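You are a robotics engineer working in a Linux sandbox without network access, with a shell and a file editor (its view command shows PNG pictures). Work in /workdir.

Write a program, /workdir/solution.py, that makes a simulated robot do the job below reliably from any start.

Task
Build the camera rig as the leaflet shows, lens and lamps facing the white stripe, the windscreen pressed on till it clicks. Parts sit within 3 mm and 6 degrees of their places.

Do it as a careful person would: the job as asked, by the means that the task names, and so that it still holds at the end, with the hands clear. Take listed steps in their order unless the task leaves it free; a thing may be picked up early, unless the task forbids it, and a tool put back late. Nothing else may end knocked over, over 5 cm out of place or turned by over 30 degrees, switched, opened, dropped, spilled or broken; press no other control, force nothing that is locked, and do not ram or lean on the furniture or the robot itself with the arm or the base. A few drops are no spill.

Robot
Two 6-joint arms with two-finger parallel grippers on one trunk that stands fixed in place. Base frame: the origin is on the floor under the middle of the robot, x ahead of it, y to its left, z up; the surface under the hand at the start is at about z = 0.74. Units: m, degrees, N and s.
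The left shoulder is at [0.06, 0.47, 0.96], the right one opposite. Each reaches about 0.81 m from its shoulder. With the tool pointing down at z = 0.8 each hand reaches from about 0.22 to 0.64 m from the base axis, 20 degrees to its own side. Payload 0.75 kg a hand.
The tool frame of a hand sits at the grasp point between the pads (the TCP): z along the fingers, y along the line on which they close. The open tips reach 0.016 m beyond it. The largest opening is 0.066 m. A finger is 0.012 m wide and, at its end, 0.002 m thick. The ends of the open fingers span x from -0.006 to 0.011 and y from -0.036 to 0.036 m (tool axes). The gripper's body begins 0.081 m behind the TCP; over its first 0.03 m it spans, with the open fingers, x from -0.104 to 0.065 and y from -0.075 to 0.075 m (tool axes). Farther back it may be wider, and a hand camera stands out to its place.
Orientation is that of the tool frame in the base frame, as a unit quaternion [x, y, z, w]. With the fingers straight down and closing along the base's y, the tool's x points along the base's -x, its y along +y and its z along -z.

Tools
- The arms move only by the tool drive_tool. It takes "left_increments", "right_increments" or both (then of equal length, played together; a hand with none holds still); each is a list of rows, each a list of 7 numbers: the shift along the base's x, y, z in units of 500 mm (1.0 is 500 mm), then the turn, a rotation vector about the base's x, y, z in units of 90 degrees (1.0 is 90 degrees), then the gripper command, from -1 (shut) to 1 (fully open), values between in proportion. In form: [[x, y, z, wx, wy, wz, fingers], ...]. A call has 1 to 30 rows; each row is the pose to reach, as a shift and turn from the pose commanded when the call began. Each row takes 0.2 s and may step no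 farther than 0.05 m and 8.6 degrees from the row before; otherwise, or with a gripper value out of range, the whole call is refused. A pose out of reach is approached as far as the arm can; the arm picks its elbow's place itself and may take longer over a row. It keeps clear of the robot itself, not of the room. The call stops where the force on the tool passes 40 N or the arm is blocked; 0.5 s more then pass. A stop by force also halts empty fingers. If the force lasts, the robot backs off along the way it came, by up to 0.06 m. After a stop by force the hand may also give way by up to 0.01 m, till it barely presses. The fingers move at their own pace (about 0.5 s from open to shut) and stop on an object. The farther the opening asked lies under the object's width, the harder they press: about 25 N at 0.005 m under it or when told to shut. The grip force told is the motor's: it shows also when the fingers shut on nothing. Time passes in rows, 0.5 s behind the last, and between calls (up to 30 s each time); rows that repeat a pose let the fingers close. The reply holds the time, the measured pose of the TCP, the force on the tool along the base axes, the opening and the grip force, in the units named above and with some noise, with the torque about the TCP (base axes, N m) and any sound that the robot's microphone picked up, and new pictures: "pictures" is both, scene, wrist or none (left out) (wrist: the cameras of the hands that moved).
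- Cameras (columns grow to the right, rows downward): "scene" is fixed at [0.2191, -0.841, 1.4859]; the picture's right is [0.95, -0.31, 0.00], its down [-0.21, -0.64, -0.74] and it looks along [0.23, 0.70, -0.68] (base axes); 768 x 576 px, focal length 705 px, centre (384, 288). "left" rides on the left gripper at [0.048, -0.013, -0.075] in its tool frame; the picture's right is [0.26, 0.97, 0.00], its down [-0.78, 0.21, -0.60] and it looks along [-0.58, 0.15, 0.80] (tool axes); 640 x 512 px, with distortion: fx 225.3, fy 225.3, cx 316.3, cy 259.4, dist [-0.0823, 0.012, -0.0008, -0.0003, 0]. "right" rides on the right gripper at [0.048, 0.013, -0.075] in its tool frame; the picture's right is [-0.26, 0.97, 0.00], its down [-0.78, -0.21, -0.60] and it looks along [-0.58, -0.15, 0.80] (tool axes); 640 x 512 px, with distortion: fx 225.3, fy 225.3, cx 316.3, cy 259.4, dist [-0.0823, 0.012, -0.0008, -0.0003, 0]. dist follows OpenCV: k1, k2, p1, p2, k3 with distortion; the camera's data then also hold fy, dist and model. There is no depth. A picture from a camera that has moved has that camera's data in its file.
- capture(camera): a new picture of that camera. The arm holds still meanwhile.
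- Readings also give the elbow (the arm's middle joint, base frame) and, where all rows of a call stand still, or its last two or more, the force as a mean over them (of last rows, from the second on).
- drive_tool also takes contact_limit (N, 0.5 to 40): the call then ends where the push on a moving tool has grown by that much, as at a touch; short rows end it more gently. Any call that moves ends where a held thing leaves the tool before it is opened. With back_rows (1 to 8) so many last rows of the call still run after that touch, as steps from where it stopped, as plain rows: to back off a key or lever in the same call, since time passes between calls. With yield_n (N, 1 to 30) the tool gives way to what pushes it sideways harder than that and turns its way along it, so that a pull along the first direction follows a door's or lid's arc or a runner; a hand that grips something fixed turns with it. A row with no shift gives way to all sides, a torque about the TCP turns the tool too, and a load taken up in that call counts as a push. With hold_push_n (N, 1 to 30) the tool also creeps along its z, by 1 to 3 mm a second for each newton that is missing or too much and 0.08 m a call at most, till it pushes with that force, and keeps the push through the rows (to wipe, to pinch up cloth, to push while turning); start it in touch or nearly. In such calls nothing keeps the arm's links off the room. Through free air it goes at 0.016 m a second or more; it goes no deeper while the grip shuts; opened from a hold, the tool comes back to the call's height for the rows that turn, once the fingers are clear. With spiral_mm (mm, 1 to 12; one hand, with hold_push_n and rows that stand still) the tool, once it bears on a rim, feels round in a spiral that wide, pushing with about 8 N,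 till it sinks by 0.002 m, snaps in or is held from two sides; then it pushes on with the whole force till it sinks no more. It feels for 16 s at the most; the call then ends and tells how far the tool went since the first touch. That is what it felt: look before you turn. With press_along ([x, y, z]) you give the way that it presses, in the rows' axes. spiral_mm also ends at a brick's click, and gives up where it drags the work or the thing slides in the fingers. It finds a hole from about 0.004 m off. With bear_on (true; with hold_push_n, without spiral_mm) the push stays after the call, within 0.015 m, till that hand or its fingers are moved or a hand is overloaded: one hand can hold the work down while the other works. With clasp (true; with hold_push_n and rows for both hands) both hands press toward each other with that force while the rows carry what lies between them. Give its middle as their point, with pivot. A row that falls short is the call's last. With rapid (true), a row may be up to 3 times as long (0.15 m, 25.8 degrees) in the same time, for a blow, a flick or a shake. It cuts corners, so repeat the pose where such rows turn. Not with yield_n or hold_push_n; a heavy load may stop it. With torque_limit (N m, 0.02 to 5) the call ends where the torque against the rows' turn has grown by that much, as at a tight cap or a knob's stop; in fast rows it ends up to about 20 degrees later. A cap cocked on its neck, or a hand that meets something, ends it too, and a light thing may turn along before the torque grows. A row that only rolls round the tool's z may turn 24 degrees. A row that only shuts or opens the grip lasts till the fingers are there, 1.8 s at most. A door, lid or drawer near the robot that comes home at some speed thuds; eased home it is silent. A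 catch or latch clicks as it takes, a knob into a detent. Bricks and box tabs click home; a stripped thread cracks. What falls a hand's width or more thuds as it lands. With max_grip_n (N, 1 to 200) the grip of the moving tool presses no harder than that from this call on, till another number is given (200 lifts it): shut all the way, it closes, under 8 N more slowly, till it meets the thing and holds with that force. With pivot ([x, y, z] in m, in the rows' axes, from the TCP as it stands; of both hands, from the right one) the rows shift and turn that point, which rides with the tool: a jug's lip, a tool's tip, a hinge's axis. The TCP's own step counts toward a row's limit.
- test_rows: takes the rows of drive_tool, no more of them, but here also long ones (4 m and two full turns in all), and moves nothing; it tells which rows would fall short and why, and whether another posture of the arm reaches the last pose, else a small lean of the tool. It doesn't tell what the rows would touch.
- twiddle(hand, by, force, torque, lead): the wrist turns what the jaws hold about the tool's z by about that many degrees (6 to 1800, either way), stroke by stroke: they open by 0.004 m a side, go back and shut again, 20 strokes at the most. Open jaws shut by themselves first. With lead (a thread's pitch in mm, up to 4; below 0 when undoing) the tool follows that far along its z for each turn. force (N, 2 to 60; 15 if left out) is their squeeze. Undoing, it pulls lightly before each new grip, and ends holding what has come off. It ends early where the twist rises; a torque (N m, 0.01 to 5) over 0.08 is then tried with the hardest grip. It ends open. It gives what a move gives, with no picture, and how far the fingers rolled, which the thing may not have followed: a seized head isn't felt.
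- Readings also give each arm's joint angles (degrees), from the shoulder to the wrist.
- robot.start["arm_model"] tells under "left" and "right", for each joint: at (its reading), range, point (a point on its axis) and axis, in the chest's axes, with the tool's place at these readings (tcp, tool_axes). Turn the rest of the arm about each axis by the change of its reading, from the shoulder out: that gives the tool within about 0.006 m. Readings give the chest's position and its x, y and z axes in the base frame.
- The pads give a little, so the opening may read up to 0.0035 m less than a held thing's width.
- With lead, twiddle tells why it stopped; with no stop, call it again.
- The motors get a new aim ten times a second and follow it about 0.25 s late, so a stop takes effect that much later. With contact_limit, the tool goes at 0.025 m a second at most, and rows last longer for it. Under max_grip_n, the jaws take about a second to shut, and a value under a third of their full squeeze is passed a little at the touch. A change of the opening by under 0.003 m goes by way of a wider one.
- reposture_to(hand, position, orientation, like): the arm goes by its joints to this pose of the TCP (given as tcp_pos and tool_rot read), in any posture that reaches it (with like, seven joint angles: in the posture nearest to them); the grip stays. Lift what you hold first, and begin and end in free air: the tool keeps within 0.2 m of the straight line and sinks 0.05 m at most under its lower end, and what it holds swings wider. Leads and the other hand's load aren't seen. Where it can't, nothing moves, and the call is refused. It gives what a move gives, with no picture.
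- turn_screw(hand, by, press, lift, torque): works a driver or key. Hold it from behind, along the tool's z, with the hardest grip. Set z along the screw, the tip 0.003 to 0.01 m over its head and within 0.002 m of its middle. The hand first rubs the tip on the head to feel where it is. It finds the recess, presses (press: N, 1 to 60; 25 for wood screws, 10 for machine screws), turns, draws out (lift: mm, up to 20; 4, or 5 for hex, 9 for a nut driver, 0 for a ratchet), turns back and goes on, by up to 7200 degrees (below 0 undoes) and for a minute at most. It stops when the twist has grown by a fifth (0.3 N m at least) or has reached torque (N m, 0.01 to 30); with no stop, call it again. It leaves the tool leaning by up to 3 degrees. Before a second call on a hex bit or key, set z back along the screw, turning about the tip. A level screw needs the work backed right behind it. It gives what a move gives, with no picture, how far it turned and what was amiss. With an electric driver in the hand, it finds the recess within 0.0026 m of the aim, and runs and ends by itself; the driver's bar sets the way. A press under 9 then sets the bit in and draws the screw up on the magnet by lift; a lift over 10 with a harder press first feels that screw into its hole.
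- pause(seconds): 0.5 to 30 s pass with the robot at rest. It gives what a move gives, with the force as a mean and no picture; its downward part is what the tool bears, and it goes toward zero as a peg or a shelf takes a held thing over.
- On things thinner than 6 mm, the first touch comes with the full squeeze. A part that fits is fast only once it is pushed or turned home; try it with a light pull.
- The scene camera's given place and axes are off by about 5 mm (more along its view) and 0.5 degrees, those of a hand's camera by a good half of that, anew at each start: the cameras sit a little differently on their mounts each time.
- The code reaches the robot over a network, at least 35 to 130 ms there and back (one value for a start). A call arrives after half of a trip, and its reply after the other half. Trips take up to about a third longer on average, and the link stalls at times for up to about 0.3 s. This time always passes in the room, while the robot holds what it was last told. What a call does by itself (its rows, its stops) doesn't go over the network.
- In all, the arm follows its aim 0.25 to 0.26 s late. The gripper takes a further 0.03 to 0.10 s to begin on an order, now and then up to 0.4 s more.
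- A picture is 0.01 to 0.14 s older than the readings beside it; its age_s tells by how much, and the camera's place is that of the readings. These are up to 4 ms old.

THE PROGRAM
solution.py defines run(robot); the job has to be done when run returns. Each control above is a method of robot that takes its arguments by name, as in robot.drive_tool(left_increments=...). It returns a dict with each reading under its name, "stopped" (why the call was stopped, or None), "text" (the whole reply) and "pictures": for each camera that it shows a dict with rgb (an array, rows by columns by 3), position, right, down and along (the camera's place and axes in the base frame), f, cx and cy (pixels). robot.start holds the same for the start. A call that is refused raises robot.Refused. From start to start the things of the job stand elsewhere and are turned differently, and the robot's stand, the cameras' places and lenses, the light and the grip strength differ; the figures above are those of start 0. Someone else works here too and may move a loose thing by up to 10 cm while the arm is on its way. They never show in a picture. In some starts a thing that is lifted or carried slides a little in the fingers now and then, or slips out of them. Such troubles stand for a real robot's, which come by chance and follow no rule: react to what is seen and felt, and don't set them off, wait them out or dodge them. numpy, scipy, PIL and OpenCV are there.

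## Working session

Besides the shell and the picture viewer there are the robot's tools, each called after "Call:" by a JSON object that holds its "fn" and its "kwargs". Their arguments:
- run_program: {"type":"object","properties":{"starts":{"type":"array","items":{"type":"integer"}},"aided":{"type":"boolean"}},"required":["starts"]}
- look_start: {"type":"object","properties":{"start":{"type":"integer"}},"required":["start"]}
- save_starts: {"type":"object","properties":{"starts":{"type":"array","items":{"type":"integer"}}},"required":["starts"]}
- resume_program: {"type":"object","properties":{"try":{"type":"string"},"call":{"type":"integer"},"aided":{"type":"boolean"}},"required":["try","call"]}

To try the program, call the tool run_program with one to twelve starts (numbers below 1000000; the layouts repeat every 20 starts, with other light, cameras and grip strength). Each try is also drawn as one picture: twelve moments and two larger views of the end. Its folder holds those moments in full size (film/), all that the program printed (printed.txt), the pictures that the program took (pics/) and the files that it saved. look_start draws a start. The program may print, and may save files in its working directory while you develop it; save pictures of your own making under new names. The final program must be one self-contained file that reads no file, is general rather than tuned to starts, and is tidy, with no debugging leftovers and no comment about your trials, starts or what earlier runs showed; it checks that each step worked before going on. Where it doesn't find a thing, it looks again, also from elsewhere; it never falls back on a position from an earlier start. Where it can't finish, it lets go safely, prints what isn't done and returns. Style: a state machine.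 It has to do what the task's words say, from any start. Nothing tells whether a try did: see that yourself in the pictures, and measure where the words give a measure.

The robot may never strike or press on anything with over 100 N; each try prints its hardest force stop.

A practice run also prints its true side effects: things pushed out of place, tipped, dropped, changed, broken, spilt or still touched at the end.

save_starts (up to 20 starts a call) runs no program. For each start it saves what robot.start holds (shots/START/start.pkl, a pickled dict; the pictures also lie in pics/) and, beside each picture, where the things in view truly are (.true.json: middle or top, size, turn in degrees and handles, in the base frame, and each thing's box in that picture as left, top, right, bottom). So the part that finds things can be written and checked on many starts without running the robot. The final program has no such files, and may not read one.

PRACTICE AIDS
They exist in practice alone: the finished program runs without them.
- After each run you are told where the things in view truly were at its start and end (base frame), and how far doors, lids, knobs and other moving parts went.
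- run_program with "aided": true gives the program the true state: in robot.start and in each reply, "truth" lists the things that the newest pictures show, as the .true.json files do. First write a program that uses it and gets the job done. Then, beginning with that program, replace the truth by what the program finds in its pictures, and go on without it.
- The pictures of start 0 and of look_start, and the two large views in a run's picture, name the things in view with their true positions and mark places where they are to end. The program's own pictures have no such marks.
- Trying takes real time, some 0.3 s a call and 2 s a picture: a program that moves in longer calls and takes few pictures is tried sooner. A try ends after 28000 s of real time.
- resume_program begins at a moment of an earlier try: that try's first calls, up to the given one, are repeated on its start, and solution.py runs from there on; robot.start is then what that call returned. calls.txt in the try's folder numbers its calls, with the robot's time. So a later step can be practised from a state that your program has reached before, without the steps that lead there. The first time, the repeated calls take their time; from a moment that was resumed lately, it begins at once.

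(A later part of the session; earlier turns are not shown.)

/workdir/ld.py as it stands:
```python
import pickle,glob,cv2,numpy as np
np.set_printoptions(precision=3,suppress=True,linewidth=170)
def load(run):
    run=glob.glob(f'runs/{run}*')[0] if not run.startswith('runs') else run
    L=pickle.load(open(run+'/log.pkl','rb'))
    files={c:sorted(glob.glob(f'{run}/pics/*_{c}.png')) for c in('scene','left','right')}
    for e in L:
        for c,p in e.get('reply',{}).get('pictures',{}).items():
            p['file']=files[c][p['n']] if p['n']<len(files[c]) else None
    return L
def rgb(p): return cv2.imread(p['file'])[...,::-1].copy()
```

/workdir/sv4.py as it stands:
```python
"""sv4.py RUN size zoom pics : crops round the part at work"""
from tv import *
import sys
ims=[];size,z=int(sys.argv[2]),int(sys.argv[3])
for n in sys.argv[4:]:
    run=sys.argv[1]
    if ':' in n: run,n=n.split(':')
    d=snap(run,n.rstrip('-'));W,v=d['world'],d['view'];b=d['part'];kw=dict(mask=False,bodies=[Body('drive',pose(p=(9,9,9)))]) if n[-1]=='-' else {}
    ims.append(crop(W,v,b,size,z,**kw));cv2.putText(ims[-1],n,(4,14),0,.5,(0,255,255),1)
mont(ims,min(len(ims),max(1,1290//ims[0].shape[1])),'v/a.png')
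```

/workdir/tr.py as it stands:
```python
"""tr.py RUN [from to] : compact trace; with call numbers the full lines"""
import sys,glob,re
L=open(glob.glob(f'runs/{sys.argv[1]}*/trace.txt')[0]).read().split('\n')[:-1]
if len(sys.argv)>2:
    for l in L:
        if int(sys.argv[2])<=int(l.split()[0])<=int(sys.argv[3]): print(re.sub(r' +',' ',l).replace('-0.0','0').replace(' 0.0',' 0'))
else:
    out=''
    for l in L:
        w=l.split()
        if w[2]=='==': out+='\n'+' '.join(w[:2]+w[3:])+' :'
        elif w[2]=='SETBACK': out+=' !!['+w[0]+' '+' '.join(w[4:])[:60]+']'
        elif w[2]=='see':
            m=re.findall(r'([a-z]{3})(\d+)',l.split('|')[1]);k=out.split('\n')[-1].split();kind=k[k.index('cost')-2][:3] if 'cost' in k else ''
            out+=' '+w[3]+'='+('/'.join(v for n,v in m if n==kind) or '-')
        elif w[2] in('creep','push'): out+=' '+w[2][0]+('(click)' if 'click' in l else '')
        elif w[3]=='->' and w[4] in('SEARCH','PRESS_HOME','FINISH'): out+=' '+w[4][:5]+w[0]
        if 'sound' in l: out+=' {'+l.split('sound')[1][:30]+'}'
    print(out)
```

View /workdir/v/a.png

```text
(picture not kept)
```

```bash
cd /workdir; cat src/c_view* src/e_world*
```

```text
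# ---------------------------------------------------------------- pictures

BINS = 12           # directions of edges that are told apart
PIXEL_SIGMA = 0.45
GOOD_FIT = 0.45     # share of a thing's edges that must be met in a picture
SURE_FIT = 0.62     # the share that is asked for where a thing may lie in any way
NO_FIT = 0.3        # under this share, a thing in plain sight isn't where it was


def bin_of(normal):
    return np.round(np.arctan2(normal[..., 1], normal[..., 0]) / np.pi * BINS).astype(int) % BINS


def across(tangent):
    return unit(tangent)[..., ::-1] * [-1, 1]


def table_grid(x0, x1, y0, y1, step):
    x, y = np.meshgrid(np.arange(x0, x1, step), np.arange(y0, y1, step), indexing="ij")
    return np.stack([x, y, np.full_like(x, TABLE_Z)], -1)


def grid_around(point, reach, step):
    return table_grid(point[0] - reach, point[0] + reach, point[1] - reach, point[1] + reach, step)


class View:
    """One picture. Points are given in the camera's axes."""

    def __init__(self, picture, camera):
        self.camera, self.rgb = camera, np.ascontiguousarray(picture["rgb"], np.uint8)
        self.f, self.centre = float(picture["f"]), (float(picture["cx"]), float(picture["cy"]))
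        self.dist = [float(k) for k in picture.get("dist", np.zeros(5))]
        self.size = self.rgb.shape[1::-1]
        self.sight = np.pad(np.full(np.subtract(self.size[::-1], 6), 255, np.uint8), 3)     # how far, in cm
        self.explained, self.maps = np.zeros_like(self.sight), {}
        self.shares = {}        # for each thing, the share of its edges that this picture has met

    @property
    @functools.lru_cache(2)
    def image(self):
        """The picture with its grain made alike in light and dark parts."""
        return cv2.GaussianBlur(cv2.LUT(self.rgb, np.sqrt(np.arange(256, dtype=np.float32) + 4) * 16), (0, 0), 0.6)

    def confirms(self, body):
        return self.shares.get(body, 0) >= GOOD_FIT

    def project(self, points):
        depth = np.maximum(points[..., 2], 1 * MM)
        x, y = points[..., 0] / depth, points[..., 1] / depth
        k1, k2, p1, p2 = self.dist[:4]
        r = x * x + y * y
        g = 1 + k1 * r + k2 * r * r + 2 * (p1 * y + p2 * x)
        return np.stack([(x * g + p2 * r) * self.f + self.centre[0], (y * g + p1 * r) * self.f + self.centre[1]], -1)

    def slopes(self, points):
        """The points' pixels, and how these move with the points."""
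        uv = self.project(points[..., None, :] + np.r_[np.zeros((1, 3)), np.eye(3) * 1e-6])
        return uv[..., 0, :], np.swapaxes(uv[..., 1:, :] - uv[..., :1, :], -1, -2) / 1e-6

    def cells(self, uv):
        """Rows and columns of pixels, kept within the picture."""
        return tuple((uv[..., i] + 0.5).clip(0, self.size[i] - 1).astype(np.int32) for i in (1, 0))

    def sees(self, points, uv=None):
        uv = self.project(points) if uv is None else uv
        return (self.sight[self.cells(uv)] > 100 * points[..., 2]) & (points[..., 2] > 20 * MM)

    def hull(self, points, border):
        """The pixels within the convex hull of points."""
        mask = np.zeros_like(self.sight)
        t = np.linspace(0, 0.5, 4)[:, None, None, None]
        points = (points[:, None] * t + points * (1 - t)).reshape(-1, 3)
        points = points[points[:, 2] > np.maximum(4 * MM, 0.3 * norm(points[:, :2]))]
        if len(points):
            hull = cv2.convexHull(self.project(points).clip(-4000, 4000).round().astype(np.int32))
            cv2.fillConvexPoly(mask, hull, 1)
            cv2.polylines(mask, [hull], True, 1, 2 * border + 1)
        return mask.view(bool)

    def cover(self, points, border, depth=None):
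        """Marks the convex hull of points as hiding what lies behind it, or beyond a depth."""
        depth = points[:, 2].min() if depth is None else depth
        np.minimum(self.sight, np.uint8(np.clip(100 * depth, 0, 255)), out=self.sight, where=self.hull(points, border))

    def match(self, uv, normal, reach):
        """Offset along each normal to the nearest clear edge, and its contrast."""
        span = np.ceil(reach) + 1.5
        steps = np.arange(-span, span + 0.1, 0.5)
        line = uv[:, None] + normal[:, None] * steps[:, None]
        grids = ((line + across(normal)[:, None] * side).astype(np.float32) for side in (-1.3, 0, 1.3))
        profile = sum(cv2.remap(self.image, grid, None, cv2.INTER_CUBIC, borderMode=cv2.BORDER_REPLICATE)
                      for grid in grids) / 3
        slope = np.sqrt(((profile[:, 2:] - profile[:, :-2]) ** 2).mean(2))
        before, at, after, steps = slope[:, :-2], slope[:, 1:-1], slope[:, 2:], steps[2:-2]
        merit = ((at >= before) & (at > after)) * np.minimum(at, 30) ** 0.7 * np.exp(-0.5 * (steps / reach / 0.6) ** 2)
        best = np.arange(len(uv)), merit.argmax(1)
        before, at, after = before[best], at[best], after[best]
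        offset = steps[best[1]] + 0.25 * (before - after) / np.minimum(before - 2 * at + after, -1e-6)
        found = merit[best] > 0
        return np.where(found, offset, 0), found * at

    def edges_near(self, slack, bins, rows, columns):
        """How clear an edge of a direction lies within `slack` (1, 3 or 7) pixels of a cell."""
        def smeared(layer, reach):
            layer = cv2.blur(cv2.dilate(layer, np.ones((2 * reach - 1,) * 2)), (reach + 2,) * 2)
            if reach == 1:
                return np.minimum(layer, 127) * 2
            return cv2.resize(layer, None, fx=2 / (reach + 1), fy=2 / (reach + 1), interpolation=cv2.INTER_AREA)

        if slack not in self.maps:
            layers = self.find_edges()
            self.maps.update({reach: np.array([smeared(layer, reach) for layer in layers]) for reach in (1, 3, 7)})
        cell = (slack + 1) // 2
        return self.maps[slack][bins, rows // cell, columns // cell]

    def tone_map(self):
        """For each tone, how well each pixel has it. The bright, plain part of the table is the yardstick."""
        if "tones" not in self.maps:
            rgb = cv2.GaussianBlur(self.rgb.astype(np.float32), (0, 0), 0.8) + 6
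            table = apply(inv(self.camera.place()), table_grid(0.3, 0.7, -0.45, 0.45, 0.01).reshape(-1, 3))
            table = rgb[self.cells(self.project(table[self.sees(table)]))]
            table = table if len(table) > 100 else rgb[self.sight == 255][::50]
            table = table[table.std(1) < 0.12 * table.mean(1)]
            table = np.median(table[np.argsort(table.sum(1))[int(0.6 * len(table)):]], 0)
            mixing = np.array([[1 / 3, 1 / 3, 1 / 3], [1, 0, -1], [-0.5, 1, -0.5]])
            features = cv2.split(cv2.transform(np.log(rgb / table), mixing))
            self.maps["tones"] = np.array([
                255 * np.min([np.minimum(feature - low, high - feature) / soft + 0.5
                              for feature, (low, high), soft in zip(features, ranges, (0.3, 0.04, 0.04))], 0).clip(0, 1)
                for ranges in TONE_RANGES.values()], np.uint8)
        return self.maps["tones"]

    def find_edges(self):
        gx, gy = (cv2.Sobel(self.image, -1, i, 1 - i, scale=1 / 8) for i in (1, 0))
        xx, yy, xy = (cv2.transform(a * b, np.ones((1, 3)) / 3) for a, b in ((gx, gx), (gy, gy), (gx, gy)))
        size = np.sqrt(xx + yy)
        clear = ((size - 1) / 5).clip(0, 1) * (size / (cv2.dilate(size, np.ones((3, 3), np.uint8)) + 0.1)) ** 2
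        clear = (clear * (self.sight > 0) * 255).astype(np.uint8)
        angle = (cv2.phase(xx - yy, 2 * xy) / (2 * np.pi) * 256).astype(np.uint8)
        tables = np.cos((np.arange(256) / 256 - np.arange(BINS)[:, None] / BINS) * np.pi) ** 12 * 255
        return np.array([cv2.multiply(clear, cv2.LUT(angle, table.astype(np.uint8)), scale=1 / 255)
                         for table in tables])


@dataclass
class Outline:
    """Samples of a thing's edges, placed in a camera's axes, and the point that twists turn them about."""
    points: np.ndarray
    along: np.ndarray
    weights: np.ndarray
    pivot: np.ndarray

    def moved(self, twist):
        R = turn(twist[3:])
        return Outline((self.points - self.pivot) @ R.T + self.pivot + twist[:3], self.along @ R.T,
                       self.weights, self.pivot + twist[:3])

    def flow(self, view):
        """Pixels, the edges' normals there, and how the pixels move with a twist."""
        uv, G = view.slopes(self.points)
        normal = across((G @ self.along[..., None])[..., 0])
        return uv, normal, np.concatenate([G, np.cross((self.points - self.pivot)[:, None], G)], -1)

    def doubt(self, view, covariance):
        """By how many pixels the edges may be off."""
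        _, normal, J = self.flow(view)
        J = (normal[:, None] @ J)[:, 0]
        return np.sqrt(np.percentile(((J @ covariance) * J).sum(1), 80))

    def search(self, view, covariance, rng):
        """The twist that lays the samples on edges, found by drawing from ever narrower clouds."""
        values, vectors = np.linalg.eigh(covariance)
        root = vectors * np.sqrt(values.clip(0))
        doubt = self.doubt(view, covariance)
        some = rng.permutation(len(self.points))[:250]
        few = Outline(self.points[some], self.along[some], np.sqrt(self.weights[some]), self.pivot)
        uv, normal, J = few.flow(view)
        J, bins = (J @ root).reshape(-1, 6).T.astype(np.float32), bin_of(normal)
        best = np.zeros((1, 6))
        for slack, step in [(7, 7)] * 2 * int(doubt > 6) + [(3, 3)] * 2 * int(doubt > 2) + [(1, 1.5), (1, 0.8)]:
            if len(best) == 1:
                draws = rng.normal(size=(int(np.clip(300 * doubt, 600, 4000)), 6)) * 1.3
            else:
                spreading = np.linalg.cholesky(np.linalg.inv(J @ J.T / len(uv) / step ** 2 + 4 * np.eye(6)))
                draws = np.repeat(best, 25, 0) + rng.normal(size=(25 * len(best), 6)) @ spreading.T * 0.6
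            draws = np.r_[best, draws]
            rows, columns = view.cells(uv.astype(np.float32) + (draws.astype(np.float32) @ J).reshape(-1, *uv.shape))
            merit = view.edges_near(slack, bins, rows, columns) @ few.weights / few.weights.sum() / 255
            best = draws[np.argsort(0.004 * (draws ** 2).sum(1) - merit)[:30]]
        return root @ best[0]

    def fit(self, view, covariance, twist, reach):
        """Draws the samples onto the edges. Gives the twist, its information and pull, and the share that fits."""
        for reach in (reach, (reach + 1.5) / 2, 1.5):
            uv, normal, J = self.moved(twist).flow(view)
            J = (normal[:, None] @ J)[:, 0]
            offset, contrast = view.match(uv, normal, reach)
            step = np.zeros(6)
            for _ in range(4):
                inlier = 1 / (1 + ((offset - J @ step) / (0.25 + reach / 3)) ** 2) ** 2
                weighted = J.T * (inlier * ((contrast - 1.5) / 5).clip(0, 1) * self.weights / PIXEL_SIGMA ** 2)
                information, pull = weighted @ J, weighted @ offset
                step = np.linalg.solve(np.eye(6) + covariance @ information,
                                       covariance @ (pull + information @ twist)) - twist
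            twist = twist + step
        met = ((contrast - 1.5) / 2.5).clip(0, 1) / (1 + (offset - J @ step) ** 2)
        return twist, information, pull - information @ step, np.average(met, weights=np.sqrt(self.weights))

    def model_error(self, view):
        """Covariance of the twist that small faults of the model and of the edges' look may feign."""
        distance, ray = norm(self.pivot), unit(self.pivot)
        blur = 0.12 * MM + 0.15 * distance / view.f
        angle = blur / (norm(self.points - self.points.mean(0)).mean() + 1 * MM)
        error = np.diag(np.repeat([blur, angle], 3) ** 2)
        error[:3, :3] += np.outer(ray, ray) * (0.5 * angle * distance) ** 2
        return error


# ---------------------------------------------------------------- the room, kept up to date from pictures

def tool_reading(reply, hand):
    return pose(Rotation.from_quat(reply[hand + "_tool_rot"]).as_matrix(), reply[hand + "_tcp_pos"])


def joint_reading(reply, hand, chain):
    """The joint angles, sharpened by the finer reading of the tool's place."""
    q = np.delete(reply[hand + "_joint angles"], 2) * DEG
    weights = 1 / spread(0.1, 0.1)
    J, miss = chain.jacobian(q) * weights[:, None], gap(tool_reading(reply, hand), chain.forward(q)) * weights
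    return q + np.linalg.solve(J.T @ J + np.eye(6) / (0.06 * DEG) ** 2, J.T @ miss)


def camera_pose(picture):
    axes = np.array([picture["right"], picture["down"], picture["along"]]).T
    return pose(Rotation.from_matrix(axes).as_matrix(), picture["position"])


class World:
    """The hands, the cameras and the things, as far as they are known."""

    def __init__(self, start):
        self.belief, self.bodies, self.rng = Belief(), [], np.random.default_rng(0)
        self.hands, self.openings, self.missed = {}, {}, set()
        self.cameras = {"scene": self.belief.add(Frame(camera_pose(start["pictures"]["scene"])), spread(7, 0.6))}
        for name, sign in zip(HANDS, (-1, 1)):
            chain = Chain(np.add(start["chest position"], start["arm_model"][name]["point"][1]), sign)
            hand = self.hands[name] = self.belief.add(Hand(chain, joint_reading(start, name, chain)), Hand.SIGMA)
            mount = inv(chain.forward(hand.q)) @ camera_pose(start["pictures"][name])
            self.cameras[name] = self.belief.add(Frame(mount, hand), spread(2.5, 0.35))
        self.read(start)

    def read(self, reply):
        for name, hand in self.hands.items():
            self.belief.move_hand(hand, joint_reading(reply, name, hand.chain))
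            self.openings[name] = reply[name + "_width"]

    def add(self, kind, T, sigma, parent=None):
        self.bodies.append(self.belief.add(Body(kind, T, parent), sigma))
        return self.bodies[-1]

    def remove(self, body):
        """Forgets a thing and all that stands on it."""
        for other in [other for other in self.bodies if other is body or other.rides_on(body)]:
            self.bodies.remove(other)
            self.belief.remove(other)
            self.missed.discard(other)

    def lacking(self, *kinds):
        """How many things of these kinds, or of all, have no known place."""
        counts = {kind: STOCK[kind] - len(self.of_kind(kind)) for kind in kinds or STOCK}
        return {kind: count for kind, count in counts.items() if count > 0}

    def of_kind(self, kind):
        return [body for body in self.bodies if body.kind == kind]

    def view(self, name, picture, calibrate=False):
        """The picture of a camera, with the robot's own parts marked."""
        view = View(picture, self.cameras[name])
        if calibrate and name in HANDS:
            self.sight_fingers(view, name)
        to_camera = inv(view.camera.place())
        cube = box_corners(np.array([[-0.8] * 3, [0.8] * 3]))
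        for other, hand in self.hands.items():
            tool = to_camera @ hand.place()
            for hull in FINGER_HULLS:
                for finger in on_fingers(hull, self.openings[other]):
                    view.cover(apply(tool, finger), 4, 0 if other == name else None)
            elbow, wrist = hand.chain.frames(hand.q)[:2]
            links = [(hand.chain.shoulder - 0.15 * UP, hand.chain.shoulder, 0.1), (hand.chain.shoulder, elbow, 0.06)]
            if other == name:
                view.sight[int(0.92 * view.size[1]):] = 0
            else:
                links.append((elbow, wrist, 0.05))
                for sphere in HAND_SPHERES:
                    view.cover(apply(tool, sphere[:3] + cube * (sphere[3] + 8 * MM)), 2)
            for a, b, radius in links:
                view.cover(apply(to_camera, np.r_[a + cube * radius, b + cube * radius]), 2)
        return view

    def sight_fingers(self, view, name):
        """Learns from the fingers' edges how the camera sits on its hand."""
        edges = on_fingers(FINGER_EDGES * MM, self.openings[name]).reshape(-1, 2, 3)
        along = edges[:, 1] - edges[:, 0]
        points = (edges[:, None, 0] + along[:, None] * np.linspace(0.15, 0.85, 12)[:, None]).reshape(-1, 3)
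        T = inv(view.camera.T)
        points, along = apply(T, points), np.repeat(unit(along), 12, 0) @ T[:3, :3].T
        self.align(view, self.hands[name], Outline(points, along, np.full(len(points), 0.2), points.mean(0)),
                   spread(0.6, 0.8), 0.6)
        view.maps.clear()

    def hidden(self, eye, points, but=()):
        """Whether other things stand between the eye and the points."""
        hidden, middle = np.zeros(len(points), bool), points.mean(0)
        sight, size = middle - eye, norm(points - middle).max()
        for body in self.bodies:
            offset = body.middle() - eye
            nearest = np.clip(offset @ sight / (sight @ sight), 0, 1)
            if body not in but and norm(offset - sight * nearest) < body.shape.radius + size * nearest:
                T = inv(body.place())
                hidden |= body.shape.hides(apply(T, eye), apply(T, points))
        return hidden

    def outline(self, view, shape, place, but=()):
        """The edges of a shape at a place that the view should show, or None if they are too few."""
        camera = view.camera.place()
        T = inv(camera) @ place
        corners = apply(T, np.r_[shape.edges[:, 0], shape.ridges[:, 0], shape.spots])
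        if not view.sees(corners).any() and norm(T[:3, 3]) > 2 * shape.radius:
            return None
        points, along, weights = shape.edge_samples(inv(T)[:3, 3], 3.5 / view.f)
        keep = view.sees(apply(T, points))
        if keep.any():
            keep[keep] = ~self.hidden(camera[:3, 3], apply(place, points[keep]), but)
        if keep.sum() < 12:
            return None
        points = apply(T, points[keep])
        return Outline(points, along[keep] @ T[:3, :3].T, weights[keep], points.mean(0))

    def trial(self, view, shape, place, sigma, but=()):
        """The share of a shape's edges met at its best place near a given one, and that place. Nothing is taken in."""
        outline, doubt = self.outline(view, shape, place, but), np.diag(sigma ** 2)
        if outline is None:
            return 0.0, place
        twist, _, _, share = outline.fit(view, doubt, outline.search(view, doubt, self.rng), 3)
        centre = view.camera.place() @ pose(p=outline.pivot)
        return share, centre @ nudge(np.eye(4), twist) @ inv(centre) @ place

    def align(self, view, frame, outline, floor=np.zeros(6), needed=GOOD_FIT, expected=None):
        """Fits an outline that rides on the frame and, if enough of it is met, takes that in. Gives the share met."""
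        centre = pose(p=outline.pivot)
        anchor = inv(frame.place()) @ view.camera.place() @ centre
        error = outline.model_error(view) + np.diag(floor ** 2)
        covariance = self.belief.covariance(frame, view.camera, (frame.place() @ anchor)[:3, 3]) + error
        near = covariance if expected is None else np.diag(expected ** 2)
        doubt = outline.doubt(view, near)
        twist = outline.search(view, near, self.rng) if doubt > 1.3 else np.zeros(6)
        twist, information, pull, share = outline.fit(view, covariance, twist, np.clip(2 * doubt, 2, 3))
        if share >= needed:
            def linearise():
                place = frame.place() @ anchor
                return (gap(nudge(centre, twist), inv(view.camera.place()) @ place),
                        self.belief.relative(frame, view.camera, place[:3, 3]))

            cap = np.linalg.inv(np.eye(6) + information @ error)
            self.belief.update(linearise, cap @ information, cap @ pull)
        return share

    def track(self, view, body, expected=None):
        """The share of the body's edges that the view confirms, or None if it isn't in sight."""
        outline = self.outline(view, body.shape, body.place(), [body])
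        if outline is not None:
            view.shares[body] = self.align(view, body, outline, expected=expected)
            if view.confirms(body):
                self.missed.discard(body)
            elif view.shares[body] < NO_FIT and len(outline.points) >= 40 and body.kind != "leaflet":
                self.missed.add(body)
        return view.shares.get(body)

    def observe(self, view, doubtful=()):
        """Takes in a picture: all things as one if the camera's place is unsure, then each by itself."""
        bodies = [body for body in self.bodies if not view.confirms(body)]
        outlines = {body: self.outline(view, body.shape, body.place(), [body]) for body in bodies}
        seen = sorted((body for body in bodies if outlines[body]), key=lambda body: -len(outlines[body].points))
        still = [body for body in seen if body not in doubtful and not body.rides_on(view.camera.parent)]
        if len(still) > 1 and len(bodies) == len(self.bodies):
            points, along, weights = (np.concatenate([getattr(outlines[body], field) for body in still])
                                      for field in ("points", "along", "weights"))
            everything = Outline(points, along, weights, points.mean(0))
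            middle = apply(view.camera.place(), everything.pivot)
            if everything.doubt(view, self.belief.covariance(still[0], view.camera, middle)) > 1.3:
                self.align(view, still[0], everything, spread(1.0, 0.4), 0.38)
        for body in still + [body for body in seen if body not in still]:
            self.track(view, body)
```

```bash
cd /workdir; python tr.py 019_start146 | cut -c1-300 | head -12; python tr.py 019_start149 | cut -c1-500 | head -8;  export OMP_NUM_THREADS=1 OPENBLAS_NUM_THREADS=1; (python rp.py 019_start146 110 2>&1 | tail -1 | cut -c1-200) & sleep 5; python rp.py 019_start149 190 2>&1 | tail -1| cut -c1-200; wait
```

```text
6 17 riser riser left cost 2.8 seats lean 30>30 w 38 : l6=83 l7=85 c l8=84 l9=75 l10=79 c l11=80 c c c c p p l12=77 l13=81 c c c c PRESS27 p l14=78
31 87 remote remote right cost 5.7 seats lean 30>30 w 14 : r6=63 r7=81 c r8=75 r9=73 r10=79 c r11=83 c PRESS41 p r12=79
45 115 camera camera right cost 3.3 seats lean 30>29 w 42 : r13=73 r14=69 c r15=75 r16=77 r17=79 c r18=79 c c c c p p r19=79 r20=78 c c c c p PRESS66 p r21=71
70 157 drive drive right cost 3.9 seats lean 50>50 w 10 : r22=87 r23=82 c r24=- !![75 can't see how the part sits in the hand] p r25=- !![79 can't see how the part sits in the hand] p r26=- !![82 can't see how the part sits in the hand] p r27=- !![85 can't see how the part sits in the hand] p r28=- 
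104 215 drive drive right cost 3.2 seats lean 39>41 w 10 : r32=84 r33=86 c c r34=- !![110 can't see how the part sits in the hand] p r35=- !![114 can't see how the part sits in the hand] p r36=- !![117 can't see how the part sits in the hand] p r37=- !![120 can't see how the part sits in the hand] p
139 272 drive drive right cost 3.3 seats lean 44>42 w 10 : r42=80 r43=80 c r44=- !![144 can't see how the part sits in the hand] p r45=- !![148 can't see how the part sits in the hand] p r46=- !![152 can't see how the part sits in the hand] p r47=- !![155 can't see how the part sits in the hand] FIN

6 18 riser riser left cost 2.7 seats lean 30>30 w 38 : l6=80 l7=80 c l8=76 l9=69 l10=74 c l11=73 c PRESS17 p l12=76
21 79 remote remote right cost 0.3 seats lean 0>0 w 28 : r6=78 r7=77 c r8=86 r9=90 r10=90 c r11=90 c c c c p p r12=90 r13=90 c c c c p PRESS43 p r14=89
47 120 camera camera left cost 1.7 seats lean 20>20 w 42 : l13=73 l14=74 c l15=79 l16=78 l17=74 c l18=76 c c c p PRESS61 p l19=68
65 151 drive drive right cost 3.0 seats lean 40>40 w 10 : r15=83 r16=81 c r17=87 r18=90 r19=90 c r20=91 c c p p r21=87 r22=89 c c c c p p r23=88 r24=91 c p p r25=87 r26=88 c c c c p p p r27=77 r28=84 c c c p p r29=84 r30=84 c c p p r31=84 r32=84 !![111 the part won't go in] p r33=96 r34=79 c r35=81 c c c p p r36=84 r37=83 c c p p p r38=81 r39=83 c c c p p p r40=80 r41=83 c c c c p p r42=87 r43=83 c c c p p r44=88 r45=89 c c c c p p r46=84 r47=92 !![157 the part won't go in] p r48=82 r49=83 c r50
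252 402 drive drive right cost 3.4 seats lean 50>49 w 10 : r80=88 r81=81 c r82=96 r83=90 r84=90 c r85=91 c PRESS263 p r86=87
267 434 camera battery battery right cost 2.0 seats lean 20>21 w 15 : r87=90 r88=91 c r89=87 r90=87 r91=87 c r92=87 c c c c p PRESS282 p r93=89
287 470 holder holder right cost 2.9 seats lean 30>30 w 28 : r94=88 r95=91 c c r96=96 r97=96 r98=97 c r99=96 c p PRESS299 p r100=97
clock 225 calls 111 real 61 cpu 58 mem 302 {'drive': 8}
clock 317 calls 191 real 75 cpu 73 mem 308 {'drive': 2}
```

```bash
cd /workdir; export OMP_NUM_THREADS=1 OPENBLAS_NUM_THREADS=1; python sv4.py 019_start146 200 2 r22 r23 r24 r25 r33 r34; python tr.py 019_start146 70 80 | cut -c1-170
```

```text
70 157 travel 5 seat 0 0 0.4 0 0 0 | F 6.6 3.7 -1.3 w 50.4
70 157 see r21 seat -0.2 0.7 -1.7 0.4 0.6 0 | cam71
70 157 check -> CHOOSE
70 157 == drive drive right cost 3.9 seats lean 50>50 w 10
71 162 travel 16 tool 2.0 0.1 -58.7 0.5 -0.1 -0.1 | F 1.0 0.8 1.7 w 23.8
71 162 see r22 tool 3.2 0.4 -58.2 0.4 -0.1 -0.2 | dri87
72 164 travel 6 tool -0.2 1.1 -11.3 -0.1 -0.1 0.2 | F 2.8 5.9 -3.3 w 23.8
72 164 see r23 tool 0.2 1.6 -11.0 0.3 0 -0.1 | dri82
73 165 creep 2 tool 0.2 -0.6 -1.6 0.1 -0.1 0 | F 2.5 5.0 -2.8 w 23.8
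73 165 approach -> GRASP
74 167 grip 2 tool 0.4 -0.5 -1.4 0 0 0 | F 2.0 5.2 -0.3 w 8.6
75 168 travel 5 inhand -0.4 0 1.4 0 0 0 | F 2.0 3.5 -2.6 w 8.5
75 168 see r24 inhand -0.4 0 1.4 0 0 0 | 
75 168 SETBACK grasp can't see how the part sits in the hand
76 170 push 1 inhand -0.4 0 1.4 0 0 0 | F -0.5 0.3 -0.4 w 8.5
77 171 travel 4 inhand -0.4 0 1.4 0 0 0 | F 0.3 -0.9 -2.7 w 8.5
77 171 recover -> CARRY
79 178 travel 29 miss 0.9 -0.2 46.0 0 -0.3 0.1 | F 0.7 0.7 1.0 w 8.5
79 178 see r25 miss 0.2 5.4 44.7 -2.6 -0.8 1.1 | lea35 cam72
79 178 SETBACK carry can't see how the part sits in the hand
80 180 push 2 miss -0.4 4.8 46.1 -2.7 -0.7 1.2 | F -1.1 -1.8 -0.8 w 8.5
```

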